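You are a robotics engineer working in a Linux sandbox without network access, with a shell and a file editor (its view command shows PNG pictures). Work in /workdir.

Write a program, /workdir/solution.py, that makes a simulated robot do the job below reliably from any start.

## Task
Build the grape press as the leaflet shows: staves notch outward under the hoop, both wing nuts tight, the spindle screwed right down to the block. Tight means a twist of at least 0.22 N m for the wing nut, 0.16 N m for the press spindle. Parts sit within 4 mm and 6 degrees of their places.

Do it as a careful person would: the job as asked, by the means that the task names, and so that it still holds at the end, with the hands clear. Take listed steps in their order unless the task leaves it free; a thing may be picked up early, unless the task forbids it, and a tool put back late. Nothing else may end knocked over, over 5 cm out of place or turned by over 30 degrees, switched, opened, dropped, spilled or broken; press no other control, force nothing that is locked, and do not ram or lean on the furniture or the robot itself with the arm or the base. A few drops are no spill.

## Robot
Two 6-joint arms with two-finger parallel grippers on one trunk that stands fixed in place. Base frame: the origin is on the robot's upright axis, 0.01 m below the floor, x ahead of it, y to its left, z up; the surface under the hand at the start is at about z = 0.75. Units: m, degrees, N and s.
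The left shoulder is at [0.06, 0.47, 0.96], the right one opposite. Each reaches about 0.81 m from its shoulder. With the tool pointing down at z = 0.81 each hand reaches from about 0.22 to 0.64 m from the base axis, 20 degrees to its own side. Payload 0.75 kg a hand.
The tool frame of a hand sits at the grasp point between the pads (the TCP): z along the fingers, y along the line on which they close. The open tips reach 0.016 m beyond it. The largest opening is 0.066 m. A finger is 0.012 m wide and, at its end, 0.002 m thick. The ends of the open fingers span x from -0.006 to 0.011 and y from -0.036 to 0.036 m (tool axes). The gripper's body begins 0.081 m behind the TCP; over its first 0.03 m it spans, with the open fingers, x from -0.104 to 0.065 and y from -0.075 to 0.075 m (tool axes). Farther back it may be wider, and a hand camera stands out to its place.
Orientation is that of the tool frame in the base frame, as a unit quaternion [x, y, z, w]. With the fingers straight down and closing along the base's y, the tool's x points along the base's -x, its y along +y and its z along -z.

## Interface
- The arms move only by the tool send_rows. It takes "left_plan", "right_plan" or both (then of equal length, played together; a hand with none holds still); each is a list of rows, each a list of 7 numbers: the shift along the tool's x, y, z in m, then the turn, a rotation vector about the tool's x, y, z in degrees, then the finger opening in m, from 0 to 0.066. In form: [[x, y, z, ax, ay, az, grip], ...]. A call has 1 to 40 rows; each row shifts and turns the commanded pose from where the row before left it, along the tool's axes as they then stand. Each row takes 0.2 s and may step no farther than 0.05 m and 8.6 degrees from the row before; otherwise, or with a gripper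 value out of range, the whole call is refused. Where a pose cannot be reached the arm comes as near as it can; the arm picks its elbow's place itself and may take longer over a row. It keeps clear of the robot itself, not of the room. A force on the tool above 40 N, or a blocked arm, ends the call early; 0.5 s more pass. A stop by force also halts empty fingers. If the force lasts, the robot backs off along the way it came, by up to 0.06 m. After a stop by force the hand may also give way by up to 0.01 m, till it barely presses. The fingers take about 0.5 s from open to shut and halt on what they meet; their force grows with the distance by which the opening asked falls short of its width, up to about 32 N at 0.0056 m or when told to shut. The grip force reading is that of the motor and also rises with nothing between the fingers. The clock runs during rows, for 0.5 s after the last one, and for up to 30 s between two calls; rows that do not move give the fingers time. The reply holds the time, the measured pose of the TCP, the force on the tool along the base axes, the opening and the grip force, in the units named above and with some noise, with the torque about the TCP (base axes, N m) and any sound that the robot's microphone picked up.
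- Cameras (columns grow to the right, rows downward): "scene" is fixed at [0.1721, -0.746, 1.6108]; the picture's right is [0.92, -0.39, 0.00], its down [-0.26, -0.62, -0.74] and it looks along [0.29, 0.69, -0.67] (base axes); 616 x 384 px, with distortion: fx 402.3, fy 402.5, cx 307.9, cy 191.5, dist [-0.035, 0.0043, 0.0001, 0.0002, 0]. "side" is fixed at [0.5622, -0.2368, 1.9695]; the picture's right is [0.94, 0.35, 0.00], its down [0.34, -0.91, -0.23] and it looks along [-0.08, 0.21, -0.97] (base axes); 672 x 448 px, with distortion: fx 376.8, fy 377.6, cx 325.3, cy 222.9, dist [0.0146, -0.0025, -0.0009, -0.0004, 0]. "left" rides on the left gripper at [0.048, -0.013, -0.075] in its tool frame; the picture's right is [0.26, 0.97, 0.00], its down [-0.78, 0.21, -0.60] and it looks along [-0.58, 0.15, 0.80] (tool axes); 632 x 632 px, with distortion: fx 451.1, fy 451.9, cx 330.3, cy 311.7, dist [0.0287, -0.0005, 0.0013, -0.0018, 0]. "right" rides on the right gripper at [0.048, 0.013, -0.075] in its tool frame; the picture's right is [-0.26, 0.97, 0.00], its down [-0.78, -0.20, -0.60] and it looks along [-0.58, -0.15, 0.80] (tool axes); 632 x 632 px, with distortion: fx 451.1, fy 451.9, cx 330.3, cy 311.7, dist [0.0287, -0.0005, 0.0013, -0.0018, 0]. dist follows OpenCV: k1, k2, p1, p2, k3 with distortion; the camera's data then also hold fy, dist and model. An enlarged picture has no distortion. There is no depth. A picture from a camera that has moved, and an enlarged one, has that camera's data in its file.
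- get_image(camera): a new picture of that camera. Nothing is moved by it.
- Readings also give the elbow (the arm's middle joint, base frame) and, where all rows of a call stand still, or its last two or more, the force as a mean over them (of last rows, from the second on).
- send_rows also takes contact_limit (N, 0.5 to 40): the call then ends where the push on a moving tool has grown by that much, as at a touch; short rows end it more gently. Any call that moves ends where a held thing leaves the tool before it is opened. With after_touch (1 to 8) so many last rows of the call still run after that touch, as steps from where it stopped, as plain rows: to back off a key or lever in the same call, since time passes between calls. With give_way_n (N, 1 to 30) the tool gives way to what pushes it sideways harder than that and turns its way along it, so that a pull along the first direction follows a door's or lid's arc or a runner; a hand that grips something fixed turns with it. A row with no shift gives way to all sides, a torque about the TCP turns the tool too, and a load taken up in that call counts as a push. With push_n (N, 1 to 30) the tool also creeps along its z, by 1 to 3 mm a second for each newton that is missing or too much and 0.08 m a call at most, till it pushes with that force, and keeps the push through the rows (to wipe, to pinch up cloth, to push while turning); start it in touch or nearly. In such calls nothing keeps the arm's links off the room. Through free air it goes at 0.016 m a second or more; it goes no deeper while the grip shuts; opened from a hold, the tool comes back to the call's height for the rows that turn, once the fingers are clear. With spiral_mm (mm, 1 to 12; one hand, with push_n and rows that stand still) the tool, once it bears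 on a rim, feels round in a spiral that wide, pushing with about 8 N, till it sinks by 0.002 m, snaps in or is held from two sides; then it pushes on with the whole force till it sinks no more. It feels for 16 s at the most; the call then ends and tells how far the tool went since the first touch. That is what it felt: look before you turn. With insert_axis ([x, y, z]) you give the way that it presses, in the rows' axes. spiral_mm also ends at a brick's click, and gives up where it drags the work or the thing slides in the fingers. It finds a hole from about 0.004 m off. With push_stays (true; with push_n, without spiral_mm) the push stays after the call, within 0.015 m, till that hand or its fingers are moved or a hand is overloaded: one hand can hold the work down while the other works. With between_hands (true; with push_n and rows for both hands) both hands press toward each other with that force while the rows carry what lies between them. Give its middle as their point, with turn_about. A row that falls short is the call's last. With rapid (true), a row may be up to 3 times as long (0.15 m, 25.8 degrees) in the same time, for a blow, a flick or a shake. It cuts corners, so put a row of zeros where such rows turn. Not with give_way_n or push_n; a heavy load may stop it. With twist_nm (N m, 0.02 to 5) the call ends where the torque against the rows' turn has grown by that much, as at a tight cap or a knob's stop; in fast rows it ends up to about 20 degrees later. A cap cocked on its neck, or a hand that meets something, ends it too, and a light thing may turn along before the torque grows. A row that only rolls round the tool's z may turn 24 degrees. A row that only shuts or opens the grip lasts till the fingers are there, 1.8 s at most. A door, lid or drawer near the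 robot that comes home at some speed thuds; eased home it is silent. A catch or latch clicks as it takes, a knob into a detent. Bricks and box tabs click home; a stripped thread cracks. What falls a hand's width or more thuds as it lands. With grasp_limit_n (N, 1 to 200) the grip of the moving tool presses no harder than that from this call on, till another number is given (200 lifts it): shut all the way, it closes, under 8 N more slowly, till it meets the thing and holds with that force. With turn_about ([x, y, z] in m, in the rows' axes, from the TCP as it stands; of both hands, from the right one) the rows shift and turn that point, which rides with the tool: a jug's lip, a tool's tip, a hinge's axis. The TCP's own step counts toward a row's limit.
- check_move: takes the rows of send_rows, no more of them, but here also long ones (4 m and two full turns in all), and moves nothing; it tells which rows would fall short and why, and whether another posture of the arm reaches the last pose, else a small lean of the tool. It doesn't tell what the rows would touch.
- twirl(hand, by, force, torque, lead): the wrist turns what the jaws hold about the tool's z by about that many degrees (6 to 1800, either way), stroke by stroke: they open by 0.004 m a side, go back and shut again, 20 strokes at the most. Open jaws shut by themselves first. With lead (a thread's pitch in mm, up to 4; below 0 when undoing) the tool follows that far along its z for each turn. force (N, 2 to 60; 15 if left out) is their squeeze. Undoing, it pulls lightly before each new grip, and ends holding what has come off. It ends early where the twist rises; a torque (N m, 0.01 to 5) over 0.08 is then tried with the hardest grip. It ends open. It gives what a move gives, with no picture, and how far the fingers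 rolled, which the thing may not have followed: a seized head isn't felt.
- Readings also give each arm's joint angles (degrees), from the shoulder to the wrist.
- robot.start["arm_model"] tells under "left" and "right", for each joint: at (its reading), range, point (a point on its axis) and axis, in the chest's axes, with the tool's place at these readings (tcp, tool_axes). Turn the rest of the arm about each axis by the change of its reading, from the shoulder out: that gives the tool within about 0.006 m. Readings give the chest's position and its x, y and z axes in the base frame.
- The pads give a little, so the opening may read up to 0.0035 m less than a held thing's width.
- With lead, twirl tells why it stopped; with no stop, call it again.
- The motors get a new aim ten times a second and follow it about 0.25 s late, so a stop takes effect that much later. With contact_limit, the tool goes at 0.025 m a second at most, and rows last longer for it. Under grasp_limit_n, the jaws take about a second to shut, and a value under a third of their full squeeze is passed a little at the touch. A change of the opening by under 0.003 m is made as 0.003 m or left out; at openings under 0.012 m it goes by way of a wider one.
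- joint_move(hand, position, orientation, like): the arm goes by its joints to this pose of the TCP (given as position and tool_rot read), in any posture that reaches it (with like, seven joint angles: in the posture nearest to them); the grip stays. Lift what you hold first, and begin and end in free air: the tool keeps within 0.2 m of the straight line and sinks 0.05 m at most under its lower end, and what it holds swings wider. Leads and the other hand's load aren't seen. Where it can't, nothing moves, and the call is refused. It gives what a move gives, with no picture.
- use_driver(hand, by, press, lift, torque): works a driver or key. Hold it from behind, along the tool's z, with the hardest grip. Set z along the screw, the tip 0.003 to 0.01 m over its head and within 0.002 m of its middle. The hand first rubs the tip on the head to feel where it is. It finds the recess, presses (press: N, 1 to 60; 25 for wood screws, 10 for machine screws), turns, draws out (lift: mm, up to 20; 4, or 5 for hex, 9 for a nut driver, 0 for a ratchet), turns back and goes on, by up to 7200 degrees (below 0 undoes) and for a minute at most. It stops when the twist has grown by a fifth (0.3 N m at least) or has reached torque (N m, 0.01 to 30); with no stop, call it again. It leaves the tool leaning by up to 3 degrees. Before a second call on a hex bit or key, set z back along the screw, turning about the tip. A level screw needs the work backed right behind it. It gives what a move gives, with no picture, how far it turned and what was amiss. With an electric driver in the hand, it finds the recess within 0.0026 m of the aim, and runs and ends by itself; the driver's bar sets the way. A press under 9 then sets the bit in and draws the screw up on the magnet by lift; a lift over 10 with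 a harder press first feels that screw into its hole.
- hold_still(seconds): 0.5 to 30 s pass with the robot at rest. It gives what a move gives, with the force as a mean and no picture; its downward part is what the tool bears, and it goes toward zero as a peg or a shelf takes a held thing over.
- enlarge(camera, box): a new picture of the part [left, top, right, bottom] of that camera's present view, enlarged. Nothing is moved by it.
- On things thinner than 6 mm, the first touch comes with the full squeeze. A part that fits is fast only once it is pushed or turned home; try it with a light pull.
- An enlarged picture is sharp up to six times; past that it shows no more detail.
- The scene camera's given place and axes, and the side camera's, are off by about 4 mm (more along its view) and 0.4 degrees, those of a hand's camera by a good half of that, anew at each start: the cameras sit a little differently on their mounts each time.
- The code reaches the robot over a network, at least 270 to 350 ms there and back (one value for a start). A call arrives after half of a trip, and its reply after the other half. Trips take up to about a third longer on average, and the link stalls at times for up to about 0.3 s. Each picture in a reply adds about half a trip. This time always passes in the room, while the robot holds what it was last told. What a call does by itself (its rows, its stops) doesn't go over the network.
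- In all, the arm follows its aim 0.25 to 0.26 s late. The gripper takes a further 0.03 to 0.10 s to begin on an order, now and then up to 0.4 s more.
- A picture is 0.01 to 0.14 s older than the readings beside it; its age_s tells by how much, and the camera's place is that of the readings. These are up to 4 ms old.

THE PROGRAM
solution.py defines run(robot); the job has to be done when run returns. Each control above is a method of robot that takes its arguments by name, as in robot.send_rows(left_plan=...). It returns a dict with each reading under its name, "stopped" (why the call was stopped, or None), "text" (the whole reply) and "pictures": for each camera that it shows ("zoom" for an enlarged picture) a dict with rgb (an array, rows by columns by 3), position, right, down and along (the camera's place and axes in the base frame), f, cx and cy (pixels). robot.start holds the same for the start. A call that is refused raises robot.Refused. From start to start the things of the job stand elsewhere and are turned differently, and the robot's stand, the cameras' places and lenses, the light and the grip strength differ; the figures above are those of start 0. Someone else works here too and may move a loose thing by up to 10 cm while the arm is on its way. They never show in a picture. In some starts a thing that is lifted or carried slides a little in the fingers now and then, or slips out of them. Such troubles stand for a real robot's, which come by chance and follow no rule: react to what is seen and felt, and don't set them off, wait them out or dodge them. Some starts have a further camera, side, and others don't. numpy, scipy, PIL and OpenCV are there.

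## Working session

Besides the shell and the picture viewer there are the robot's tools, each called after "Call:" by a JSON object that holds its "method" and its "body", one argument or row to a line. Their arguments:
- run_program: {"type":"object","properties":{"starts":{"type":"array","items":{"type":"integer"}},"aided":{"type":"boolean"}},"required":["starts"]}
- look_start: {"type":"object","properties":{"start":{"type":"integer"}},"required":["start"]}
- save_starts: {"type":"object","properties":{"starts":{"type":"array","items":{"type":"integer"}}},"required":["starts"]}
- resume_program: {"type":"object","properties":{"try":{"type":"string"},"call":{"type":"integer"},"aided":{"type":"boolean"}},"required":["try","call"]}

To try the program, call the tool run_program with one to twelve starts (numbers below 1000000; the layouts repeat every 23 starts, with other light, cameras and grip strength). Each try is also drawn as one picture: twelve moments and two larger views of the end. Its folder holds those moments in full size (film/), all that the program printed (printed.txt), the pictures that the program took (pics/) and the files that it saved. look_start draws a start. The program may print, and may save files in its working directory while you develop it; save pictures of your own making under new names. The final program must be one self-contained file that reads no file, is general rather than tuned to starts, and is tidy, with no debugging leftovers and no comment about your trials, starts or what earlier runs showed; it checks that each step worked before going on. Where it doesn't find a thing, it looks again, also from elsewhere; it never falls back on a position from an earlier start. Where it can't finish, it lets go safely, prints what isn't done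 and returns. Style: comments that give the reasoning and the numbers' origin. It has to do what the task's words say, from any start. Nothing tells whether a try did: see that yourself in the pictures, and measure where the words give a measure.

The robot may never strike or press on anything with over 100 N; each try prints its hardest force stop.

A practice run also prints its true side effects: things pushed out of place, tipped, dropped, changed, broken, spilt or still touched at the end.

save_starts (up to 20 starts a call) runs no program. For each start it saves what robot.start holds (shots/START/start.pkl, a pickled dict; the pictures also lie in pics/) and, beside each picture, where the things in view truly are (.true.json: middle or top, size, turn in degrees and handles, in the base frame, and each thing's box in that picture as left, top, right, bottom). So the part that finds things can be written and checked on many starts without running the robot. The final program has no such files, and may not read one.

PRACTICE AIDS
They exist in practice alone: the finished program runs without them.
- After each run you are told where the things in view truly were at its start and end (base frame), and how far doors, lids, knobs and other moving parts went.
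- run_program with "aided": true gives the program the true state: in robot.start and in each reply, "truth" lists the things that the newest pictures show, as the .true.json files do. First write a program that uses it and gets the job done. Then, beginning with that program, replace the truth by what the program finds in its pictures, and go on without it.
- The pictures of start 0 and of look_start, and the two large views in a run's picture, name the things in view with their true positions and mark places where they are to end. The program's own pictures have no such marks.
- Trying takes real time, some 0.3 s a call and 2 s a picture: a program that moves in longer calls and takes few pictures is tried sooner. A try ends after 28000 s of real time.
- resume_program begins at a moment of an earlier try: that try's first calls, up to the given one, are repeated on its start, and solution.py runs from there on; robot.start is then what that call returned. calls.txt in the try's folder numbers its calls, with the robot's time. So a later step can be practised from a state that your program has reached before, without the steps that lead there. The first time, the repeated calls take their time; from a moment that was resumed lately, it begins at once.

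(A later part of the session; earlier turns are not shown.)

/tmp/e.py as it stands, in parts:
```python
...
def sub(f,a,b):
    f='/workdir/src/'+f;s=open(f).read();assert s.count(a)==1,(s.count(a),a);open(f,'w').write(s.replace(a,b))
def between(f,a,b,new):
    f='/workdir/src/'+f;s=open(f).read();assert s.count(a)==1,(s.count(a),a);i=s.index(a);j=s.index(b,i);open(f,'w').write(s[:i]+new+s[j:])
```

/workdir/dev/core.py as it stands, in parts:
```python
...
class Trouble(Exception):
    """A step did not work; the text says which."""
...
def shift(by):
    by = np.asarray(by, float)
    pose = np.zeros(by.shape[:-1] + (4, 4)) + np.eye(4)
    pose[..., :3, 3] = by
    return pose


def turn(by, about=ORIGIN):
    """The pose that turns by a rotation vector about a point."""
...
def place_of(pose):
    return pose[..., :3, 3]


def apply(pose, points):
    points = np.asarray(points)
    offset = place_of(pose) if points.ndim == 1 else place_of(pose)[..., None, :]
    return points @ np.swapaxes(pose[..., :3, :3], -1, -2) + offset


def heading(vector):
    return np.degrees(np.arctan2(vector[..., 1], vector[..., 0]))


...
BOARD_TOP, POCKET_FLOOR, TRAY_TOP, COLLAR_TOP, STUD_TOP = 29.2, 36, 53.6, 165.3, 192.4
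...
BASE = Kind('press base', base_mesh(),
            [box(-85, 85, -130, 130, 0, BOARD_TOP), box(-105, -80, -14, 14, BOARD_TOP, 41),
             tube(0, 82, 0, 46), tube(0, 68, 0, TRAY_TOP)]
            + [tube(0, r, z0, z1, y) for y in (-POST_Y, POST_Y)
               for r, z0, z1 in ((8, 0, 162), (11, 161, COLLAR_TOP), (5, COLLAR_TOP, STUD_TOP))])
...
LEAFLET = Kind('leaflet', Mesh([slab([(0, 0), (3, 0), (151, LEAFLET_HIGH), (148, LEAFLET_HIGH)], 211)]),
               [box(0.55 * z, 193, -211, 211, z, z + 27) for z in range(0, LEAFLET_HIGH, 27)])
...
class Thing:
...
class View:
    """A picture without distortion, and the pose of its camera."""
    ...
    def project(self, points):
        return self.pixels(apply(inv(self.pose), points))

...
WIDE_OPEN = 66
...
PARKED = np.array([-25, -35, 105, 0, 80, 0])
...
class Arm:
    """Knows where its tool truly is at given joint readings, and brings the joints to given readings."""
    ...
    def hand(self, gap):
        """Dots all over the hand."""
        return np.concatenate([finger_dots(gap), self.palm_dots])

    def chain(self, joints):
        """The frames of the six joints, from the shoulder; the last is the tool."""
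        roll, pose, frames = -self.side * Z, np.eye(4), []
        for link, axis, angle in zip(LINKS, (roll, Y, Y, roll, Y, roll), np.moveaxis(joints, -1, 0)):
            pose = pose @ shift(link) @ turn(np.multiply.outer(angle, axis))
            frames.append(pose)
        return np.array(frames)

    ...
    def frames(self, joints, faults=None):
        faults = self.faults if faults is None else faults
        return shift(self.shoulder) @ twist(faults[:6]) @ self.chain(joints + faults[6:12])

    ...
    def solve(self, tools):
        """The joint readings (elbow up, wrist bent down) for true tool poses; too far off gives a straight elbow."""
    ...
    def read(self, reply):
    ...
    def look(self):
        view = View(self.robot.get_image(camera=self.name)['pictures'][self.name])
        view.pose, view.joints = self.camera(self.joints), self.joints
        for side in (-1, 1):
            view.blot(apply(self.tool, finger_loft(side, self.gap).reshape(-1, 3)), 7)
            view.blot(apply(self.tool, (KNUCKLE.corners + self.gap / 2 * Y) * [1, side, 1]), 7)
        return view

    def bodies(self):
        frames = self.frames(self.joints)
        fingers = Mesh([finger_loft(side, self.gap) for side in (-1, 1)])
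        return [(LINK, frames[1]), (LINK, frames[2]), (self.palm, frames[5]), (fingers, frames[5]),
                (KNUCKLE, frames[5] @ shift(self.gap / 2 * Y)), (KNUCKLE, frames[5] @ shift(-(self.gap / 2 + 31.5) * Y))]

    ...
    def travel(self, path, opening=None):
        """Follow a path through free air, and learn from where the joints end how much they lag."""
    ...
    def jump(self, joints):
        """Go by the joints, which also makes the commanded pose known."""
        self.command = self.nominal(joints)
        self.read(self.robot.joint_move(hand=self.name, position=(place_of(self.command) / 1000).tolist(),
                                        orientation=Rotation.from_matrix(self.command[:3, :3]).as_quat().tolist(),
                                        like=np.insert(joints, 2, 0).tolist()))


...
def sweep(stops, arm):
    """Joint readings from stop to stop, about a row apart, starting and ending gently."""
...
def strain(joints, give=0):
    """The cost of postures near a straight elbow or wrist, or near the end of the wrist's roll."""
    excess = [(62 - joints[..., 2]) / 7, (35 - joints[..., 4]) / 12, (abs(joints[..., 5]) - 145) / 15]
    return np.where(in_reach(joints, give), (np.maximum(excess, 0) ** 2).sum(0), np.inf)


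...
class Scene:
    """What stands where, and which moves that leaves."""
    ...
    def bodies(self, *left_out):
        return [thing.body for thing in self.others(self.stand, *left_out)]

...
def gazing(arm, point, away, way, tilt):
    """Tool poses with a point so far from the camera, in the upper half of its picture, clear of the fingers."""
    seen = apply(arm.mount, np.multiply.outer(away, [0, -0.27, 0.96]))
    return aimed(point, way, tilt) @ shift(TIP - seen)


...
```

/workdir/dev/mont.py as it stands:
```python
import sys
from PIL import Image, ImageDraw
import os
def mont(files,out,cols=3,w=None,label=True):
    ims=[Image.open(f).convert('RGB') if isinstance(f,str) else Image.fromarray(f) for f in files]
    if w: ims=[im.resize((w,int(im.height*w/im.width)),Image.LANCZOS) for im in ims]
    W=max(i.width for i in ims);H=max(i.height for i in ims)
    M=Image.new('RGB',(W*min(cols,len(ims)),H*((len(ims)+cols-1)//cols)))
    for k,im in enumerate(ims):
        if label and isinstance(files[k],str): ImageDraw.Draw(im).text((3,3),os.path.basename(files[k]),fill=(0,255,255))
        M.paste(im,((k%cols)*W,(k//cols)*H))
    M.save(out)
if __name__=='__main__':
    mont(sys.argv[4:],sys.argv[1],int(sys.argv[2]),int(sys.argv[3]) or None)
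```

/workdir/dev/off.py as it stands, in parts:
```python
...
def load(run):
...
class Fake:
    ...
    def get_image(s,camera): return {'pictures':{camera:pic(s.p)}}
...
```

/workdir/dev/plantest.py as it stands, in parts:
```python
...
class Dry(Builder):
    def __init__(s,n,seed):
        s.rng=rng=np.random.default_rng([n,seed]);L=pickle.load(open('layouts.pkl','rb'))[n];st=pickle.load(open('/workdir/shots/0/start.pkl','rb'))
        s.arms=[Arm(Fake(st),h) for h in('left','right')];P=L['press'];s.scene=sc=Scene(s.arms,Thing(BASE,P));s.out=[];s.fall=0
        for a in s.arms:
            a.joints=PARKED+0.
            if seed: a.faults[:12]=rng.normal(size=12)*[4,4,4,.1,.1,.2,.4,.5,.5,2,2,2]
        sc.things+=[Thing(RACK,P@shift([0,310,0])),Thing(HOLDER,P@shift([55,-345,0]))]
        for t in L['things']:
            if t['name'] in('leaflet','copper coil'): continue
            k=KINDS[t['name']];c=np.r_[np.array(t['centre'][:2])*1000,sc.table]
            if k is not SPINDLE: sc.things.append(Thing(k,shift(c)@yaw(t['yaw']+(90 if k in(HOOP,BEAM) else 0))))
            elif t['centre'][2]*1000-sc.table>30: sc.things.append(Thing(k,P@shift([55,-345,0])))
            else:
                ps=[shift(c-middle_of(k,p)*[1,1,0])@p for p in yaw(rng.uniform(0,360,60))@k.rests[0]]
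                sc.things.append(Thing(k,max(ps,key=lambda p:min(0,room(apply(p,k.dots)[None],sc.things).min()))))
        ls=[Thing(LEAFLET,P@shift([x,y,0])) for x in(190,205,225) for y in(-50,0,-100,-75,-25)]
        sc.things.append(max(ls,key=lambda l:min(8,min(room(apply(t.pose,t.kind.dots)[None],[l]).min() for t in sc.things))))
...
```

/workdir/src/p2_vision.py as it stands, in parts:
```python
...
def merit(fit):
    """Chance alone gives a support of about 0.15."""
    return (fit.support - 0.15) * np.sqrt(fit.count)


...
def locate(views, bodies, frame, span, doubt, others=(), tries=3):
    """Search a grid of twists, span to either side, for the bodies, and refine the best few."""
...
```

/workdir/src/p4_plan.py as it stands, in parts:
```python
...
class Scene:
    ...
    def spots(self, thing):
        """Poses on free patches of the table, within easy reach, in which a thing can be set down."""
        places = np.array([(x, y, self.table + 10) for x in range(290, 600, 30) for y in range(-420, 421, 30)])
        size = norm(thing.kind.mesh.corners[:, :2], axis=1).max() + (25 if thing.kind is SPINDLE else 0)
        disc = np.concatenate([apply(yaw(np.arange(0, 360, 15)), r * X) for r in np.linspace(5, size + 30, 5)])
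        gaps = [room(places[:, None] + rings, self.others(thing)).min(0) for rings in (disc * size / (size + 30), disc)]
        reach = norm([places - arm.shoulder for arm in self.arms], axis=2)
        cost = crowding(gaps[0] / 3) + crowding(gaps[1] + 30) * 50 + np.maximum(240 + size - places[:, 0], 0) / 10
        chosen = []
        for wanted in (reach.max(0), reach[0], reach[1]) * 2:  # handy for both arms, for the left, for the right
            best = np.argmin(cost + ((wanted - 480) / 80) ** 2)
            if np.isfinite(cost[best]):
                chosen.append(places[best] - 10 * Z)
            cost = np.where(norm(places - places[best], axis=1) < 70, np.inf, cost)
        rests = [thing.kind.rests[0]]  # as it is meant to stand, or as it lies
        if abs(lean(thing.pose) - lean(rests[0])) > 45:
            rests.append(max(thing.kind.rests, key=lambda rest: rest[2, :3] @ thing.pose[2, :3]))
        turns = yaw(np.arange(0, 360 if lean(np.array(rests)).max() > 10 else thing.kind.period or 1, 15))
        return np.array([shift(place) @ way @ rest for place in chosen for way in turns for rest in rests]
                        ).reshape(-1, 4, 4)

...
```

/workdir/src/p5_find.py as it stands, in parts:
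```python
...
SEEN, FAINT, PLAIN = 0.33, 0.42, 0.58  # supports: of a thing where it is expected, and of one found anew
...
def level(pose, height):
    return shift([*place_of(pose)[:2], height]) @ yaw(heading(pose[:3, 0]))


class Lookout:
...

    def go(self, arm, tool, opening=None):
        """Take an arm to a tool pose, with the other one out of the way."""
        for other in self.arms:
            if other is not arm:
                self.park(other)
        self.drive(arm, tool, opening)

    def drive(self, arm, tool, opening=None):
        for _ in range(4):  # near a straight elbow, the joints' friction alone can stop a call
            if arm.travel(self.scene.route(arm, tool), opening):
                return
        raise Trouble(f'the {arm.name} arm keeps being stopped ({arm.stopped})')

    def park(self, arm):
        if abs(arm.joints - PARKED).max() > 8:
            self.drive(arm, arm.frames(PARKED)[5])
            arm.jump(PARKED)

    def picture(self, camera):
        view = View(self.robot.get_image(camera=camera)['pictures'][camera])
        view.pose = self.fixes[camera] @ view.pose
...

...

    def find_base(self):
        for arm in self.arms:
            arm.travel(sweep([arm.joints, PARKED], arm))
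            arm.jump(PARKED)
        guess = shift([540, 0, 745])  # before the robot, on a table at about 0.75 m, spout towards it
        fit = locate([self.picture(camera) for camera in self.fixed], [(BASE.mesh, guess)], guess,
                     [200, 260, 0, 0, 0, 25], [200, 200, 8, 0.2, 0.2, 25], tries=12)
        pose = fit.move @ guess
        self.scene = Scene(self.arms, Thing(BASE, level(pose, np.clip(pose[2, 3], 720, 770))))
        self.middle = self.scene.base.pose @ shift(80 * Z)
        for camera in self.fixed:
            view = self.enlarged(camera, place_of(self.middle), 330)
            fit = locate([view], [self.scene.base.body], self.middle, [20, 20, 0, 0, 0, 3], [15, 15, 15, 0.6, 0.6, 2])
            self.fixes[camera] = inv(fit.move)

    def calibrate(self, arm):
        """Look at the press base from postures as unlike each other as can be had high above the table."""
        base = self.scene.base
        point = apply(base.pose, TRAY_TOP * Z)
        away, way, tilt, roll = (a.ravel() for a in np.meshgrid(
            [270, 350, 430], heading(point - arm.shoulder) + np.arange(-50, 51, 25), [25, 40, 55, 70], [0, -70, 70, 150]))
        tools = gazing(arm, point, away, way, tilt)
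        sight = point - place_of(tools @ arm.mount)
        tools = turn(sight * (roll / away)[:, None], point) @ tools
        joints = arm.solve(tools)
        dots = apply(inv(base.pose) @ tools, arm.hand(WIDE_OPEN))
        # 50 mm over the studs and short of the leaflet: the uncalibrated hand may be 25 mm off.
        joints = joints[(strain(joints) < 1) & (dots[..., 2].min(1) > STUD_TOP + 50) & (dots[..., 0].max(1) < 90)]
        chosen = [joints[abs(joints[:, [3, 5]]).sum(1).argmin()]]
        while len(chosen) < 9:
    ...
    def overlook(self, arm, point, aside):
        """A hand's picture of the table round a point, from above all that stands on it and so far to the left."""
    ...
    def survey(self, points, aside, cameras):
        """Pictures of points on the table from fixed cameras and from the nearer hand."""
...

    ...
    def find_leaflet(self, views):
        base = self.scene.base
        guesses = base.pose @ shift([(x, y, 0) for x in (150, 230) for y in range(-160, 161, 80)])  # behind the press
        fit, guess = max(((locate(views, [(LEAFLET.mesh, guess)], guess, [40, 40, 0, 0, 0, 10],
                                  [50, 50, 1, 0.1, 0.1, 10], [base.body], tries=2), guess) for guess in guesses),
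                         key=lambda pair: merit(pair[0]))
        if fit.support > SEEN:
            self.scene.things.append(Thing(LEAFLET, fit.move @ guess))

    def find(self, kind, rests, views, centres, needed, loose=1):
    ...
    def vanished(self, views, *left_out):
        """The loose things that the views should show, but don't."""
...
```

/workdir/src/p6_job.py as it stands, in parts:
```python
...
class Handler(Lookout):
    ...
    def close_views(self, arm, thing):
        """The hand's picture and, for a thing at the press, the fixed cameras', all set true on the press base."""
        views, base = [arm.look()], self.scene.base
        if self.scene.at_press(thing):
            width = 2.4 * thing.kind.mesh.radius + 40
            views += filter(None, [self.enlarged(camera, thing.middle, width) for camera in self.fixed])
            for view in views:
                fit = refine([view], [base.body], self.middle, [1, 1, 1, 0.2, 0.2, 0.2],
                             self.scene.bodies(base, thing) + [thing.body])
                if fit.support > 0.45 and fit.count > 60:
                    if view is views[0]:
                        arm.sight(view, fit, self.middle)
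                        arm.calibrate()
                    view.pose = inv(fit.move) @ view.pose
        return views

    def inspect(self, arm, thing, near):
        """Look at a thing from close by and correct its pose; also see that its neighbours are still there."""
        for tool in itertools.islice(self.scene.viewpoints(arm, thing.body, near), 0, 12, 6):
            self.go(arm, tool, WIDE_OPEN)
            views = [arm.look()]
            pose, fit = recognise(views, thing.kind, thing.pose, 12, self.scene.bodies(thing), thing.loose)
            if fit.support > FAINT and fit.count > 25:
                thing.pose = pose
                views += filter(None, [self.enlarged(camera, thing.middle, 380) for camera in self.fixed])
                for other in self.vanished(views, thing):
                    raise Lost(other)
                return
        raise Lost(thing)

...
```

View /workdir/runs/035_start26/pics/000_side.png

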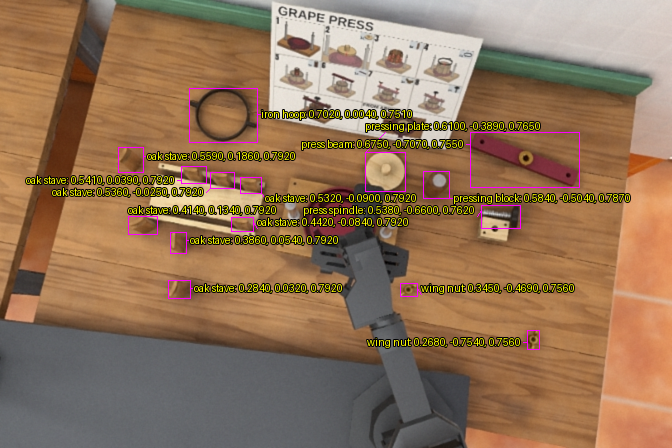

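View /workdir/runs/035_start26/pics/000_scene.png

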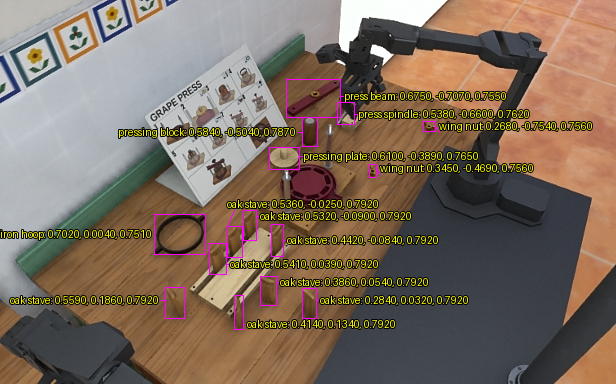

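```bash
cd /workdir; cat src/p2_vision.py; ls runs | tail -12
```

```text
# ---------------------------------------------------------------------------------------------
# Seeing. A "body" is a pair (mesh, pose).
# ---------------------------------------------------------------------------------------------

SQUARE = 130  # over a square of table this wide, a thing shows much the same outline
SLACKS = (2, 3, 4, 6, 9, 14, 20)  # pixels by which an outline may miss an edge in a coarse search


def hidden(points, bodies):
    """Which points lie behind a body; both are given in the camera's frame."""
    out = np.zeros(len(points), bool)
    rays = points / norm(points, axis=1, keepdims=True)
    for mesh, pose in bodies:
        middle = apply(pose, mesh.middle)
        near = np.flatnonzero(~out & (middle @ middle - (rays @ middle) ** 2 < mesh.radius ** 2))
        if len(near):
            quads, normals = mesh.quads @ pose[:3, :3].T + place_of(pose), mesh.normals @ pose[:3, :3].T
            plane = (normals * quads[:, 0]).sum(1)
            quads, normals, plane = (np.float32(a[plane < 0]) for a in (quads, normals, plane))
            some = np.float32(points[near])
            behind = some @ normals.T < plane - 0.2
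            for side in np.cross(quads, np.roll(quads, -1, 1)).transpose(1, 2, 0):
                behind &= some @ side <= 0
            out[near] = behind.any(1)
    return out


class View:
    """A picture without distortion, and the pose of its camera."""

    def __init__(self, picture):
        self.rgb, self.f = np.ascontiguousarray(picture['rgb'], np.uint8), picture['f']
        self.centre = np.array([picture['cx'], picture['cy']])
        self.size = np.array(self.rgb.shape[1::-1])
        self.free = np.full(self.rgb.shape[:2], 255, np.uint8)  # 0 where the robot is in the way
        if picture.get('dist') is not None:
            lens, ideal = (np.array([[self.f, 0, self.centre[0]], [0, fy, self.centre[1]], [0, 0, 1]])
                           for fy in (picture.get('fy', self.f), self.f))
            self.rgb, self.free = (cv2.undistort(image, lens, np.array(picture['dist'], float), None, ideal)
                                   for image in (self.rgb, self.free))
        self.free = cv2.erode(self.free // 255, np.ones((11, 11)), borderValue=0)
        self.pose = shift(1000 * np.array(picture['position']))
        axes = np.c_[picture['right'], picture['down'], picture['along']]
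        self.pose[:3, :3] = Rotation.from_matrix(axes).as_matrix()
        # The logarithm makes edges independent of the light; the 60 keeps dark grain out.
        self.image = np.log(cv2.GaussianBlur(np.float32(self.rgb), (0, 0), 0.8) + 60)
        self.blockers = [(STAND.mesh, np.eye(4))]  # bodies of the robot
        self.open, self.edges, self.tint, self.maps = self.free, None, None, {}  # for searching

    def pixels(self, seen):
        """Pixels of points in the camera's frame."""
        return seen[..., :2] / np.maximum(seen[..., 2:], 1) * self.f + self.centre

    def project(self, points):
        return self.pixels(apply(inv(self.pose), points))

    def shows(self, pixels):
        column, row = np.clip(pixels, 0, self.size - 1).astype(int).T
        return self.free[row, column] > 0

    def blot(self, points, margin):
        """Ignore what lies behind a convex piece of the robot."""
        hull = cv2.convexHull(np.int32(np.clip(self.project(points), -20000, 20000)))
        cv2.fillConvexPoly(self.free, hull, 0)
        cv2.polylines(self.free, [hull], True, 0, 2 * margin)

    def outline(self, bodies, others=(), spacing=6, whole=False):
        """Points on the bodies' visible edges, so many pixels apart, and the edges' normals in the picture.

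        whole: also those behind the robot or beyond the picture's border.
        """
        to_camera = inv(self.pose)
        seen = [(mesh, to_camera @ pose) for mesh, pose in [*bodies, *others, *([] if whole else self.blockers)]]
        ends = []
        for mesh, pose in seen[:len(bodies)]:
            eye = place_of(inv(pose)) - mesh.edges[:, :1]
            first, second = ((eye * mesh.edges[:, 2:]).sum(2) > 0).T
            ends.append(mesh.edges[(first != second) | (mesh.sharp & first), :2] @ pose[:3, :3].T + place_of(pose))
        ends = np.concatenate(ends)
        ends = ends[ends[..., 2].max(1) > 25]
        for near, far in (ends[:, 0], ends[:, 1]), (ends[:, 1], ends[:, 0]):  # cut 20 mm before the lens
            cut = near[:, 2] < 20
            near[cut] += (far - near)[cut] * (20 - near[cut, 2:]) / (far - near)[cut, 2:]
        along = self.pixels(ends[:, 1]) - self.pixels(ends[:, 0])
        length = norm(along, axis=1) + 1e-9
        marks = np.arange(spacing / 2, length.sum() - 1e-6, spacing)
        edge = np.searchsorted(np.cumsum(length), marks)
        back = (np.cumsum(length)[edge] - marks) / length[edge]
        share = np.c_[back, 1 - back] / ends[edge, :, 2]  # even steps in the picture, not in space
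        points = (ends[edge] * share[..., None]).sum(1) / share.sum(1, keepdims=True)
        normals = (along / length[:, None])[edge, ::-1] * [1, -1]
        keep = np.flatnonzero(self.shows(self.pixels(points)) | whole)
        keep = keep[~hidden(points[keep], seen)]
        return apply(self.pose, points[keep]), normals[keep]

    def slopes(self, points, normals, frame):
        """Pixels that outline points go along their normals for each mm or degree of a twist in a frame."""
        seen = apply(inv(self.pose), points)
        slope = np.c_[normals, -(normals * seen[:, :2]).sum(1) / seen[:, 2]] * self.f / seen[:, 2:]
        slope = slope @ self.pose[:3, :3].T @ frame[:3, :3]
        return np.c_[slope, np.radians(np.cross(apply(inv(frame), points), slope))]

    def match(self, points, normals, reach):
        """How far along its normal each outline point has an edge, and how clear that is (0 to 1)."""
        steps = np.arange(-reach - 2, reach + 3)
        line = self.project(points)[:, None] + normals[:, None] * steps[:, None]
        beside = normals[:, None, ::-1] * [2, -2]
        profile = sum(cv2.remap(self.image, np.float32(line + k * beside), None, cv2.INTER_LINEAR,
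                                borderMode=cv2.BORDER_REPLICATE) for k in (-1, 0, 1)) / 3
        change = norm(profile[:, 2:] - profile[:, :-2], axis=2)
        before, here, after, steps = change[:, :-2], change[:, 1:-1], change[:, 2:], steps[2:-2]
        peak = (here > before) & (here >= after) & self.shows(line[:, 2:-2]).T
        best = (peak * here / (here + 0.08) * np.exp(-0.5 * (steps / (0.6 * reach)) ** 2)).argmax(1)
        before, here, after, peak = (a[np.arange(len(best)), best] for a in (before, here, after, peak))
        between = np.clip(0.5 * (before - after) / np.minimum(before - 2 * here + after, -1e-9), -0.5, 0.5)
        return steps[best] + between, peak * here ** 2 / (here ** 2 + 0.06 ** 2)

    def prepare(self, bodies, tint, table):
        """For a search: rule out what these bodies and the robot cover, and map a tint against some table points."""
        self.open, self.maps = self.free.copy(), {}
        for mesh, pose in [*bodies, *self.blockers]:
            for quad in apply(inv(self.pose) @ pose, mesh.quads):
                if quad[:, 2].min() > 20:
                    cv2.fillConvexPoly(self.open, np.int32(self.pixels(quad)), 0)
        self.open = cv2.erode(self.open, np.ones((9, 9)))
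        colours = np.log(cv2.GaussianBlur(np.float32(self.rgb), (0, 0), 1.5) + 10).reshape(-1, 3)
        bare = self.spots(table, np.eye(4)[None])[0]
        bare = bare[self.open.take(bare) > 0]
        colours -= np.median(colours[bare] if len(bare) else colours, 0)
        self.tint = np.uint8(100 * np.clip(2 * colours @ np.float32(tint) - 0.5, 0, 1)) * self.open.ravel()

    def tinted(self, points, moves):
        """For each move of some points, the share that is in the open, and the share that has the tint."""
        spots = self.spots(points, moves)
        return self.open.take(spots).mean(1), self.tint.take(spots).mean(1) / 100

    def edge_maps(self, slack):
        """For eight directions: how clear an edge lies within so many pixels (0 to 100; 25 if unseen)."""
        if self.edges is None:
            dx, dy = (cv2.Sobel(self.image, cv2.CV_32F, *order, scale=0.25) for order in ((1, 0), (0, 1)))
            xx, xy, yy = (cv2.GaussianBlur(a @ np.ones(3, np.float32), (0, 0), 1)
                          for a in (dx * dx, dx * dy, dy * dy))
            even, odd = np.array([xx - yy, 2 * xy]) / (xx + yy + 0.05 ** 2)
            self.edges = [np.uint8(100 * np.maximum(even * np.cos(a) + odd * np.sin(a), 0) ** 2)
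                          for a in np.arange(8, dtype=np.float32) * np.pi / 4]
        if slack not in self.maps:
            disc = cv2.getStructuringElement(cv2.MORPH_ELLIPSE, (2 * slack + 1,) * 2)
            self.maps[slack] = np.where(self.open, [cv2.dilate(m * self.open, disc) for m in self.edges], 25)
        return self.maps[slack]

    def spots(self, points, moves):
        """For each move (row) and point (column), the number of its pixel."""
        seen = np.float32((inv(self.pose) @ moves)[:, :3]).transpose(1, 0, 2) @ np.float32(
            np.c_[points, np.ones(len(points))].T)
        scale = np.float32(self.f) / np.maximum(seen[2], 1)
        column, row = (np.int32(np.clip(seen[k] * scale + np.float32(self.centre[k] + 0.5), 0, int(self.size[k]) - 1))
                       for k in (0, 1))
        return row * int(self.size[0]) + column

    def score(self, points, normals, moves, slack):
        """For each move of an outline, the sum of the edge maps under it."""
        layer = np.int32(np.round(heading(normals) / 22.5) % 8 * self.size.prod())
        return self.edge_maps(slack).take(self.spots(points, moves) + layer).sum(1)


# move: takes the bodies to where they are seen. sureness: the inverse covariance of that move,
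# as a twist in the frame. support: the share of the outline on edges. count: its points in view.
Fit = namedtuple('Fit', 'move sureness support count')


def merit(fit):
    """Chance alone gives a support of about 0.15."""
    return (fit.support - 0.15) * np.sqrt(fit.count)


def refine(views, bodies, frame, doubt, others=(), move=np.eye(4), reaches=(6, 4, 3, 2, 2)):
    """Lay the bodies' outline on the nearest edges. doubt: how far they may be off, as a twist in the frame."""
    prior = np.diag(1 / np.square(doubt, dtype=float))
    for reach in reaches:
        found = []
        for view in views:
            points, normals = view.outline([(mesh, move @ pose) for mesh, pose in bodies], others, 5)
            if len(points):
                found.append((view.slopes(points, normals, frame), *view.match(points, normals, reach)))
        if not found:
            return Fit(move, np.zeros((6, 6)), 0, 0)
        slopes, offsets, clear = map(np.concatenate, zip(*found))
        so_far, step = untwist(inv(frame) @ move @ frame), np.zeros(6)
        for _ in range(6):
            miss = offsets - slopes @ step
            weighted = slopes.T * clear / (1 + (4 * miss / reach) ** 2)
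            step = np.linalg.solve(weighted @ slopes + prior, weighted @ offsets - prior @ so_far)
        move = frame @ twist(step) @ inv(frame) @ move
    return Fit(move, weighted @ slopes, np.mean(clear * (abs(miss) < 1)), len(miss))


def locate(views, bodies, frame, span, doubt, others=(), tries=3):
    """Search a grid of twists, span to either side, for the bodies, and refine the best few."""
    sparse = [view.outline(bodies, others, 5) for view in views]
    every = sum(len(points) for points, _ in sparse) // 200 + 1
    sparse = [(view, points[::every], normals[::every])
              for view, (points, normals) in zip(views, sparse) if len(points)]
    if not sparse:
        return Fit(np.eye(4), np.zeros((6, 6)), 0, 0)
    pace = np.sqrt(np.mean(np.concatenate([view.slopes(*outline, frame) for view, *outline in sparse]) ** 2, 0))
    for slack in SLACKS:
        halves = np.int32(np.multiply(span, pace) / (1.5 * slack) + 0.5)
        if np.prod(2 * halves + 1.0) < 20000:
            break
    cells = np.indices(2 * halves + 1).reshape(6, -1).T - halves
    moves = frame @ twist(cells / (halves + 0.5) * span) @ inv(frame)
    score = sum(view.score(*outline, moves, slack) for view, *outline in sparse)
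    fits = []
    while len(fits) < tries and (score.any() or not fits):
        best = score.argmax()
        score[abs(cells - cells[best]).max(1) <= 1] = 0
        fits.append(refine(views, bodies, frame, doubt, others, moves[best], (2 * slack + 2, slack + 3, 4, 3)))
    best = max(fits, key=merit)
    return refine(views, bodies, frame, doubt, others, best.move, (3, 2, 2))


def hunches(views, kind, rests, centres):
    """Poses in which a thing may rest on the squares of table round some centres, the likeliest first."""
    found = []
    for centre, rest in itertools.product(centres, rests):
        size = norm(apply(rest, kind.mesh.corners)[:, :2], axis=1).max()
        n = int(SQUARE / (3.5 + size / 25))
        moves = shift(np.c_[(np.indices((n, n)).reshape(2, -1).T + 0.5 - n / 2) * SQUARE / n, np.zeros(n * n)])
        probes = centre + place_of(moves[::7]) + apply(rest, kind.mesh.middle)
        scales = {view: view.f / norm(centre - place_of(view.pose)) for view in views}  # pixels to the mm
        seeing = [view for view in views if scales[view] > 0.5 and view.shows(view.project(probes)).any()]
        period = kind.period if lean(rest) < 10 else 360
        for angle in np.linspace(0, period, int(np.radians(period) * size * n / SQUARE / 1.6) + 1, endpoint=False):
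            pose = shift(centre) @ yaw(angle) @ rest
            sights, tinted = sum((view.tinted(apply(pose, kind.few_dots), moves) for view in seeing),
                                 np.zeros((2, n * n)))
            likeness = tinted / (sights + 0.5)
            likely = np.flatnonzero(likeness > 0.25)
            if len(likely):
                score = np.zeros(n * n)
                for view in seeing:
                    outline = view.outline([(kind.mesh, pose)], (), scales[view] * kind.mesh.radius / 8, whole=True)
                    slack = min(SLACKS, key=lambda slack: abs(slack - 0.7 * scales[view] * SQUARE / n))
                    # Wood grain alone gives a mean of up to about 25.
                    score[likely] += np.maximum(view.score(*outline, moves[likely], slack) / len(outline[0]) - 25, 0)
                score *= likeness ** 2 / np.sqrt(sights + 1)
                peaks = (score == cv2.dilate(score.reshape(n, n), np.ones((7, 7))).ravel()) & (score > 0.5)
                found += [(score[k], moves[k] @ pose) for k in np.flatnonzero(peaks)]
    taken = np.zeros((0, 4))
    for _, pose in sorted(found, key=lambda pair: -pair[0]):
        new = np.r_[apply(pose, kind.mesh.middle), heading(pose[:3, 0] + pose[:3, 2])]
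        if not ((norm((taken - new)[:, :3], axis=1) < 15) & (abs(wrap(taken[:, 3] - new[3], 180)) < 35)).any():
            taken = np.vstack([taken, new])
            yield pose


def clearest(views, kind, pose, others):
    """The few views that show most of a thing."""
    worth = {}
    for view in views:
        to_camera = inv(view.pose)
        dots = apply(to_camera @ pose, kind.few_dots)
        shown = dots[view.shows(view.pixels(dots))]
        clear = ~hidden(shown, [(mesh, to_camera @ place) for mesh, place in [*others, *view.blockers]])
        worth[view] = (clear.sum() / len(dots)) ** 2 * view.f / norm(dots[0])
    return [view for view in sorted(views, key=worth.get)[-6:] if worth[view] > 0.2]


def recognise(views, kind, pose, span, others, loose=1):
    """Fit a thing that rests near a pose, trying each way round that looks alike. Gives its pose and the fit.

    loose: how much less sure than on the bare table its height and lean are.
    """
    frame = shift(apply(pose, kind.mesh.middle))
    doubt = [span / 2, span / 2, 0.7 * loose, 0.3 * loose, 0.3 * loose, span]
    spin = min(np.degrees(span / kind.mesh.radius) + 4, 25)
    fits = [(twin, locate(views, [(kind.mesh, twin)], frame, [span, span, 0, 0, 0, spin], doubt, others))
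            for twin in pose @ kind.twins if lean(twin) < 135]
    twin, fit = max(fits, key=lambda pair: merit(pair[1]) * (1.05 if pair is fits[0] else 1))
    return fit.move @ twin, fit
029_start20
029_start3
029_start6
030_start0
031_start25
031_start3
031_start30
031_start34
031_start38
031_start41
031_start42
035_start26
```

```bash
cd /workdir; cat /tmp/e.py; cat > /tmp/a.py <<'E'
exec(open('/tmp/e.py').read())
sub('p5_find.py','''        guess = shift([540, 0, 745])  # before the robot, on a table at about 0.75 m, spout towards it
        fit = locate([self.picture(camera) for camera in self.fixed], [(BASE.mesh, guess)], guess,
                     [200, 260, 0, 0, 0, 25], [200, 200, 8, 0.2, 0.2, 25], tries=12)
        pose = fit.move @ guess
''','''        # Before the robot, on a table at about 0.75 m, spout towards it.
        guesses = shift([(540, y, 745) for y in range(-400, 401, 200)])
        pose, _ = likeliest([self.picture(camera) for camera in self.fixed], BASE, guesses,
                            [200, 110, 0, 0, 0, 25], [200, 200, 8, 0.2, 0.2, 25], tries=6)
''')
sub('p5_find.py','''        fit, guess = max(((locate(views, [(LEAFLET.mesh, guess)], guess, [40, 40, 0, 0, 0, 10],
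                                  [50, 50, 1, 0.1, 0.1, 10], [base.body], tries=2), guess) for guess in guesses),
                         key=lambda pair: merit(pair[0]))
        if fit.support > SEEN:
            self.scene.things.append(Thing(LEAFLET, fit.move @ guess))
''','''        pose, fit = likeliest(views, LEAFLET, guesses, [40, 40, 0, 0, 0, 10], [50, 50, 1, 0.1, 0.1, 10], [base.body], 2)
        if fit.support > SEEN:
            self.scene.things.append(Thing(LEAFLET, pose))
''')
sub('p2_vision.py','''def hunches(''','''def likeliest(views, kind, guesses, span, doubt, others=(), tries=3):
    """Locate a thing round each of some poses. Gives the pose and the fit of the best."""
    fits = [locate(views, [(kind.mesh, guess)], guess, span, doubt, others, tries) for guess in guesses]
    best = np.argmax([merit(fit) for fit in fits])
    return fits[best].move @ guesses[best], fits[best]


def hunches(''')
sub('p4_plan.py','''        places = np.array([(x, y, self.table + 10) for x in range(290, 600, 30) for y in range(-420, 421, 30)])
''','''        places = np.array([(x, self.base.pose[1, 3] + y, self.table + 10)
                           for x in range(290, 600, 30) for y in range(-480, 481, 30)])
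''')
sub('p5_find.py','''        away, way, tilt, roll = (a.ravel() for a in np.meshgrid(
            [270, 350, 430], heading(point - arm.shoulder) + np.arange(-50, 51, 25), [25, 40, 55, 70], [0, -70, 70, 150]))
''','''        nearest = max(270, norm(point - arm.shoulder) - 480)
        away, way, tilt, roll = (a.ravel() for a in np.meshgrid(
            nearest + np.array([0, 80, 160]), heading(point - arm.shoulder) + np.arange(-50, 51, 25),
            [25, 40, 55, 70], [0, -70, 70, 150]))
''')
E
python3 /tmp/a.py; python3 dev/build.py
python3 - <<'E'
s=open('/workdir/dev/plantest.py').read()
s=s.replace("L=pickle.load(open('layouts.pkl','rb'))[n];","L=pickle.load(open('layouts.pkl','rb'))[n%23];M=pickle.load(open('stands.pkl','rb'))[n];")
s=s.replace("P=L['press'];","P=M@L['press'];")
s=s.replace("c=np.r_[np.array(t['centre'][:2])*1000,sc.table]","c=np.r_[apply(M,np.array(t['centre'])*1000)[:2],sc.table];t['yaw']+=heading(M[:3,0])")
open('/workdir/dev/plantest.py','w').write(s)
E
cat dev/base0.py; cat dev/build.py
```

```text
import sys;sys.path.insert(0,'/workdir/dev')
def sub(f,a,b):
    f='/workdir/src/'+f;s=open(f).read();assert s.count(a)==1,(s.count(a),a);open(f,'w').write(s.replace(a,b))
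def between(f,a,b,new):
    f='/workdir/src/'+f;s=open(f).read();assert s.count(a)==1,(s.count(a),a);i=s.index(a);j=s.index(b,i);open(f,'w').write(s[:i]+new+s[j:])
import numpy as np, pickle, time, os
from scipy.spatial.transform import Rotation as Rot
def T(R=np.eye(3),p=(0,0,0)):
    M=np.eye(4);M[:3,:3]=R;M[:3,3]=p;return M
def tool(p,head,tilt,flip=False):
    R=Rot.from_euler('z',head,degrees=True).as_matrix()@Rot.from_euler('y',-tilt,degrees=True).as_matrix()@np.diag([-1.,1,-1])
    if flip: R=R@np.diag([-1.,-1,1])
    return T(R,p)
LOG=[]
class Rec:
    def __init__(s,robot): s.r=robot; s.last=dict(robot.start); s.n=0; LOG.append(('start',{},{k:v for k,v in robot.start.items() if k!='pictures'},0))
    def __getattr__(s,n):
        def f(**k):
            r=getattr(s.r,n)(**k); s.n+=1
            s.last.update(r)
            q=dict(r); q['pictures']={c:{a:b for a,b in p.items() if a!='rgb'} for c,p in r['pictures'].items()}
            LOG.append((n,k,q,s.n)); return r
        return f
    def pose(s,h): return T(Rot.from_quat(s.last[h+'_tool_rot']).as_matrix(),s.last[h+'_position'])
def rows(A,B,g,step=0.03,ang=7):
    rv=Rot.from_matrix(A[:3,:3].T@B[:3,:3]).as_rotvec()
    d=B[:3,3]-A[:3,3]
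    n=max(1,int(np.ceil(max(np.linalg.norm(d)/step,np.degrees(np.linalg.norm(rv))/ang))))
    out=[]
    for i in range(n):
        R=A[:3,:3]@Rot.from_rotvec(rv*i/n).as_matrix()
        out.append([float(x) for x in [*(R.T@d/n),*np.degrees(rv/n),g]])
    return out
def err(A,B):
    return np.r_[(B[:3,3]-A[:3,3])*1000,np.degrees(Rot.from_matrix(B[:3,:3]@A[:3,:3].T).as_rotvec())].round(1)
SH={'left':np.array([0.06,0.47,0.96]),'right':np.array([0.06,-0.47,0.96])}
def reach(h,B): return np.linalg.norm(B[:3,3]-0.1997*B[:3,2]-SH[h])
def proj(p,X):
    d=np.asarray(X)-p['position'];z=d@p['along']
    return np.array([p['cx']+p['f']*(d@p['right'])/z,p['cy']+p['f']*(d@p['down'])/z])
def zoom(r,start,cam,X,k=6):
    p=start['pictures'][cam];H,W=p['rgb'].shape[:2]
    u=proj(p,X);w=W/k/2;h=H/k/2
    u=np.clip(u,[w,h],[W-w,H-h])
    return r.enlarge(camera=cam,box=[int(u[0]-w),int(u[1]-h),int(u[0]+w),int(u[1]+h)])
def rot(ax,a): return Rot.from_rotvec(np.array(ax,float)*a).as_matrix()
def fk(side,q,full=False):
    M=T(p=[0.06,0.47*side,0.96]);F=[]
    for off,ax,a in zip([(0,0,0),(0,0,0),(0.05955,0,0.3),(0,0,0.2),(0,0,0.1),(0,0,0.1047)],[(0,0,-side),(0,1,0),(0,1,0),(0,0,-side),(0,1,0),(0,0,-side)],q):
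        M=M@T(rot(ax,a),off);F.append((M[:3,3],M[:3,:3]@ax,M))
    M=M@T(p=[0,0,0.095])
    return (M,F) if full else M
import sys,glob
src=''.join(open(f).read() for f in sorted(glob.glob('/workdir/src/p*.py')))
open('/workdir/dev/core.py','w').write(src)
for f in sys.argv[1:]: src+='\n\n'+open('/workdir/dev/'+f+'.py').read()
open('/workdir/solution.py','w').write(src)
compile(src,'solution.py','exec')
```

```bash
cd /workdir; cat > dev/t1.py <<'E'
from off import *
L=pickle.load(open('layouts.pkl','rb'));S=pickle.load(open('stands.pkl','rb'));bad=[];t=time.time();sup=[]
for n in sorted(S)[int(sys.argv[1])::2]:
    st=pickle.load(open(f'/workdir/shots/{n}/start.pkl','rb'));P=S[n]@L[n%23]['press']
    for cams in (('side','scene'),('scene',)):
        V=[View(st['pictures'][c]) for c in cams]
        pose,fit=likeliest(V,BASE,shift([(540, y, 745) for y in range(-400, 401, 200)]),[200, 110, 0, 0, 0, 25], [200, 200, 8, 0.2, 0.2, 25], tries=6)
        e=norm(place_of(pose)-place_of(P));sup.append((fit.support,e))
        if e>25: print(n,cams,round(e),round(fit.support,2),place_of(P)[:2].round(),flush=True)
sup=np.array(sup);print(time.time()-t,len(sup),np.percentile(sup[sup[:,1]<25],[0,5,50,95,100],axis=0))
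E
dev/py t1.py 0 > /tmp/o0 & dev/py t1.py 1 > /tmp/o1; wait; cat /tmp/o0 /tmp/o1
```

```text
4 ('scene',) 28 0.5 [487.  -7.]
8 ('scene',) 240 0.35 [515. -91.]
10 ('scene',) 210 0.38 [505.  34.]
24 ('scene',) 509 0.4 [528. -30.]
40 ('side', 'scene') 28 0.57 [535.  35.]
44 ('scene',) 427 0.41 [517. -79.]
85 ('scene',) 375 0.29 [487. -66.]
90 ('scene',) 26 0.71 [ 518. -129.]
92 ('scene',) 211 0.33 [556.   3.]
57.22708225250244 120 [[ 0.32  1.43]
 [ 0.44  3.27]
 [ 0.61 10.91]
 [ 0.74 20.33]
 [ 0.77 22.48]]
5 ('scene',) 35 0.45 [489.  99.]
11 ('scene',) 50 0.46 [565. -28.]
55 ('scene',) 403 0.33 [507.  -8.]
67 ('side', 'scene') 27 0.54 [ 518. -129.]
76 ('scene',) 195 0.36 [535.   8.]
50000 ('scene',) 29 0.51 [517. -79.]
56.69367551803589 120 [[ 0.36  2.29]
 [ 0.45  3.15]
 [ 0.64 10.91]
 [ 0.74 20.73]
 [ 0.76 24.87]]
```

```bash
cd /workdir; cat > /tmp/a.py <<'E'
exec(open('/tmp/e.py').read())
between('p5_find.py','''    def find_base(self):''','''    def calibrate(self, arm):''','''    def find_base(self):
        """Find the press base with the fixed cameras. Failing that, a hand's camera tells them where to look."""
        for arm in self.arms:
            arm.travel(sweep([arm.joints, PARKED], arm))
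            arm.jump(PARKED)
        # It stands before the robot, on a table at about 0.75 m, spout towards it.
        guesses = shift([(540, y, 745) for y in (0, -200, 200, -400, 400)])
        self.scene = Scene(self.arms, Thing(BASE, guesses[0]))
        hand_views = (self.survey([point], 0, ()) for point in place_of(guesses))
        for views in itertools.chain([list(map(self.picture, self.fixed))], hand_views):
            pose, _ = likeliest(views, BASE, guesses, [200, 110, 0, 0, 0, 25], [200, 200, 8, 1, 1, 25], tries=6)
            self.park(*self.arms)
            pose, fit = likeliest(self.enlarged(self.fixed, [apply(pose, 80 * Z)], 420), BASE, [level(pose, 745)],
                                  [60, 60, 0, 0, 0, 8], [60, 60, 8, 0.2, 0.2, 8], tries=6)
            if fit.support > FAINT:
                break
        else:
            raise Trouble('not found: press base')
        self.scene = Scene(self.arms, Thing(BASE, level(pose, np.clip(pose[2, 3], 720, 770))))
        self.middle = self.scene.base.pose @ shift(80 * Z)
        for camera in self.fixed:
            fit = locate(self.enlarged([camera], [place_of(self.middle)], 330), [self.scene.base.body], self.middle,
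                         [20, 20, 0, 0, 0, 3], [15, 15, 15, 0.6, 0.6, 2])
            self.fixes[camera] = inv(fit.move)

''')
between('p5_find.py','''    def go(self, arm, tool, opening=None):''','''    def drive(''','''    def go(self, arm, tool, opening=None):
        """Take an arm to a tool pose, with the other one out of the way."""
        self.park(*(other for other in self.arms if other is not arm))
        self.drive(arm, tool, opening)

''')
between('p5_find.py','''    def park(self, arm):''','''    def find_base(''','''    def park(self, *arms):
        for arm in arms:
            if abs(arm.joints - PARKED).max() > 8:
                self.drive(arm, arm.frames(PARKED)[5])
                arm.jump(PARKED)

    def fixed_view(self, camera, picture):
        view = View(picture)
        view.pose = self.fixes[camera] @ view.pose
        view.blockers += self.arms[0].bodies() + self.arms[1].bodies()
        return view

    def picture(self, camera):
        return self.fixed_view(camera, self.robot.get_image(camera=camera)['pictures'][camera])

    def enlarged(self, cameras, points, width):
        """Fixed cameras' pictures of patches so wide round those of some points that they have in view."""
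        views = []
        for camera, point in itertools.product(cameras, points):
            whole = self.fixed_view(camera, self.robot.start['pictures'][camera])
            centre = whole.project(point)
            if (abs(centre - whole.size / 2) < whole.size / 2).all():
                share = np.clip(width * whole.f / norm(point - place_of(whole.pose)) / whole.size.min(), 1 / 6, 1)
                half = share * whole.size / 2
                centre = np.clip(centre, half, whole.size - half)
                reply = self.robot.enlarge(camera=camera, box=np.int32(np.r_[centre - half, centre + half]).tolist())
                views.append(self.fixed_view(camera, reply['pictures']['zoom']))
        return views

''')
sub('p5_find.py','''        for arm in self.arms:
            self.park(arm)
        views = list(filter(None, [self.enlarged(camera, point, 380) for camera in cameras for point in points]))
        return views + [self.overlook(self.arms[int(point[1] < 0)], point, aside * (-1) ** k)
                        for k, point in enumerate(points)]
''','''        self.park(*self.arms)
        return self.enlarged(cameras, points, 380) + [
            self.overlook(self.arms[int(point[1] < 0)], point, aside * (-1) ** k) for k, point in enumerate(points)]
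''')
sub('p6_job.py','''            width = 2.4 * thing.kind.mesh.radius + 40
            views += filter(None, [self.enlarged(camera, thing.middle, width) for camera in self.fixed])
''','''            views += self.enlarged(self.fixed, [thing.middle], 2.4 * thing.kind.mesh.radius + 40)
''')
sub('p6_job.py','''                views += filter(None, [self.enlarged(camera, thing.middle, 380) for camera in self.fixed])
                for other in self.vanished(views, thing):
''','''                for other in self.vanished(views + self.enlarged(self.fixed, [thing.middle], 380), thing):
''')
E
python3 /tmp/a.py; python3 dev/build.py; grep -n "enlarged(\|park(" src/*
cat > dev/t2.py <<'E'
from off import *
st=pickle.load(open('/workdir/shots/0/start.pkl','rb'))
for P in [(509,56),(471,-295),(478,-196),(450,-400),(548,-140),(622,-21),(430,0),(480,300),(520,-470)]:
  for h in('left','right'):
    arm=Arm(Fake(st),h);base=Thing(BASE,shift([*P,745]));point = apply(base.pose, TRAY_TOP * Z)
    nearest = max(270, norm(point - arm.shoulder) - 480)
    away, way, tilt, roll = (a.ravel() for a in np.meshgrid(nearest + np.array([0, 80, 160]), heading(point - arm.shoulder) + np.arange(-50, 51, 25),[25, 40, 55, 70], [0, -70, 70, 150]))
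    tools = gazing(arm, point, away, way, tilt)
    sight = point - place_of(tools @ arm.mount)
    tools = turn(sight * (roll / away)[:, None], point) @ tools
    joints = arm.solve(tools)
    dots = apply(inv(base.pose) @ tools, arm.hand(WIDE_OPEN))
    ok=(strain(joints) < 1) & (dots[..., 2].min(1) > STUD_TOP + 50) & (dots[..., 0].max(1) < 90)
    print(P,h,round(nearest),ok.sum(),joints[ok].std(0).round() if ok.any() else'',np.unique(tilt[ok],return_counts=True))
E
dev/py t2.py
```

```text
src/p5_find.py:29:        self.park(*(other for other in self.arms if other is not arm))
src/p5_find.py:38:    def park(self, *arms):
src/p5_find.py:53:    def enlarged(self, cameras, points, width):
src/p5_find.py:78:            self.park(*self.arms)
src/p5_find.py:79:            pose, fit = likeliest(self.enlarged(self.fixed, [apply(pose, 80 * Z)], 420), BASE, [level(pose, 745)],
src/p5_find.py:88:            fit = locate(self.enlarged([camera], [place_of(self.middle)], 330), [self.scene.base.body], self.middle,
src/p5_find.py:141:        self.park(*self.arms)
src/p5_find.py:142:        return self.enlarged(cameras, points, 380) + [
src/p6_job.py:21:            views += self.enlarged(self.fixed, [thing.middle], 2.4 * thing.kind.mesh.radius + 40)
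src/p6_job.py:40:                for other in self.vanished(views + self.enlarged(self.fixed, [thing.middle], 380), thing):
src/p8_run.py:92:            self.park(arm)
(509, 56) left 270 11 [24. 12. 16. 30. 17. 74.] (array([25]), array([11]))
(509, 56) right 270 10 [20.  9. 14. 30. 14. 86.] (array([25]), array([10]))
(471, -295) left 403 16 [18. 10. 17. 34. 13. 80.] (array([25, 40]), array([8, 8]))
(471, -295) right 270 12 [43. 20. 17. 31. 14. 74.] (array([25]), array([12]))
(478, -196) left 323 14 [18. 10. 17. 33. 15. 61.] (array([25, 40]), array([11,  3]))
(478, -196) right 270 11 [33. 17. 17. 30. 15. 71.] (array([25]), array([11]))
(450, -400) left 487 14 [18. 12. 15. 38. 13. 71.] (array([25, 40]), array([ 3, 11]))
(450, -400) right 270 9 [51. 19. 13. 27. 10. 73.] (array([25]), array([9]))
(548, -140) left 318 18 [20. 11. 17. 36. 15. 73.] (array([25, 40]), array([15,  3]))
(548, -140) right 270 12 [26. 15. 20. 30. 18. 77.] (array([25]), array([12]))
(622, -21) left 284 8 [16.  7. 11. 26. 14. 74.] (array([25]), array([8]))
(622, -21) right 270 9 [17.  7. 13. 27. 15. 73.] (array([25]), array([9]))
(430, 0) left 270 11 [25. 14. 20. 30. 18. 77.] (array([25]), array([11]))
(430, 0) right 270 11 [25. 14. 20. 30. 18. 76.] (array([25]), array([11]))
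(480, 300) left 270 12 [42. 20. 17. 31. 15. 74.] (array([25]), array([12]))
(480, 300) right 412 18 [21. 11. 17. 41. 12. 73.] (array([25, 40]), array([9, 9]))
(520, -470) left 579 14 [18. 12. 17. 48. 11. 70.] (array([40]), array([14]))
(520, -470) right 270 12 [40. 20. 18. 31. 15. 73.] (array([25]), array([12]))
```

```bash
cd /workdir; (timeout 570 dev/py plantest.py psHbBnS 0 26 72 23 25 30 > /tmp/o0 2>&1 & timeout 570 dev/py plantest.py psHbBnS 0 43 82 41 44 67 > /tmp/o1 2>&1; wait); cat /tmp/o0 /tmp/o1
```

```text
26 [ 471. -295.] 48s plR24 stR8=1 stR34=6 stR8=0 stR34=7 stR34=5 stR34=3 stL14> stR8=4 stL34> stR8=2 [0. 0.] **no hand ** blR46 beR32 nuR19 sw180 turn180 nuR19 sw160 turn180 spR53 turn180
72 [ 478. -196.] 67s plR24 stR34=7 stR8=4 stR34=6[e49] stL34> stR34=1 stL14> stR8=2 stL14> stR8=5 stL34=3 stL34> stR8=0 TOW40 [-39.  39.] hoL4> hoR8 blR46 beR32 nuR19 sw180 turn180 nuR19 sw115 turn136 spR53 turn180
23 [556.   3.] 48s plL24 stL34=7 stL34> stR34=1 stL14> stL34=0[E50] stL8=2 stL34=3 stL34> stR8=6 stL14> stL8=5 stL14> stR8=4 hoL8 blR46 beR32 nuR19 sw100 turn95 nuR19> nuL19 sw100 turn120 spR53 turn70
25 [522.  72.] 30s plR24 stL34=7 stL34=0 stL8=2 stL14=3 stL8=6 stL8=5 stL8=4 stL8=1 hoL4> hoL8 blR46 beR32[e47] nuR19 sw110 turn97 nuR19> nuL19 sw125 turn148 spR53 turn115
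30 [585. -42.] 205s plR24 stL34> stR34=0 stL14=2[E48] stL14> stR8=6 stL14> stR34=1 stL8=5 stL34=4[E45] stL34=3 **no hand ** hoL8> hoR8 blR46 beR32[b3.8] nuR19 sw110 turn109 nuR19> nuL19 sw85 turn85 spR53 turn70
43 [579. -77.] 67s plR24 stR36=7[e50] stL34> stR34=1 stL8> stR34=0 stL34> stR8=6 stL34=2 stL14=5 stL34=3 stL36> stR8=4 hoL4> hoR8 blR46 spR53 beR32 nuR19 sw110 turn123 nuR19 sw50 turn65 spR53 turn95
82 [549. -73.] 79s plR24 stL8> stR34=0 stL8> stR8=7[E48] stL8> stR34=1 stL34> stR8=6 stL14=5 stL8> stR8=4 stL34=2 stL8> stR8=3 hoL4> hoR8 blR46 beR32 nuR19 sw115 turn127 nuR19> nuL19 sw90 turn91 spR53 turn105
41 [541. -41.] 57s plR24 stR14=6 stL14=2 stL14=5 stL34> stR34=0 stL34=7 stL8=4 stL34=3 stL14> stR34=1 hoL4> hoR8 blR46 beR32 nuR19 sw120 turn127 nuR19> nuL19 sw105 turn97 spR53[e43] turn95
44 [517. -79.] 87s plR24 stR34=1 stL34=3 stL34=2 stL14> stR34=0 stL14> stR8=7 stL14> stR8=6 stL8=5 stL8> stR8=4 hoL4> hoR8 blR46 beR32 nuR19 sw160 turn175 nuR19> nuL19 sw105 turn96 spR53 turn125
67 [ 518. -129.] 72s plR24 stR34=1 stL8> stR14=0 stL8> stR8=7 stL34> stR8=6 stL34=2 stL14=5 stL8> stR8=4 stL34=3 hoL4> hoR8 blR46 beR32 nuR19 sw115 turn180 nuR19> nuR19 sw105 turn95 spR53 turn145
```

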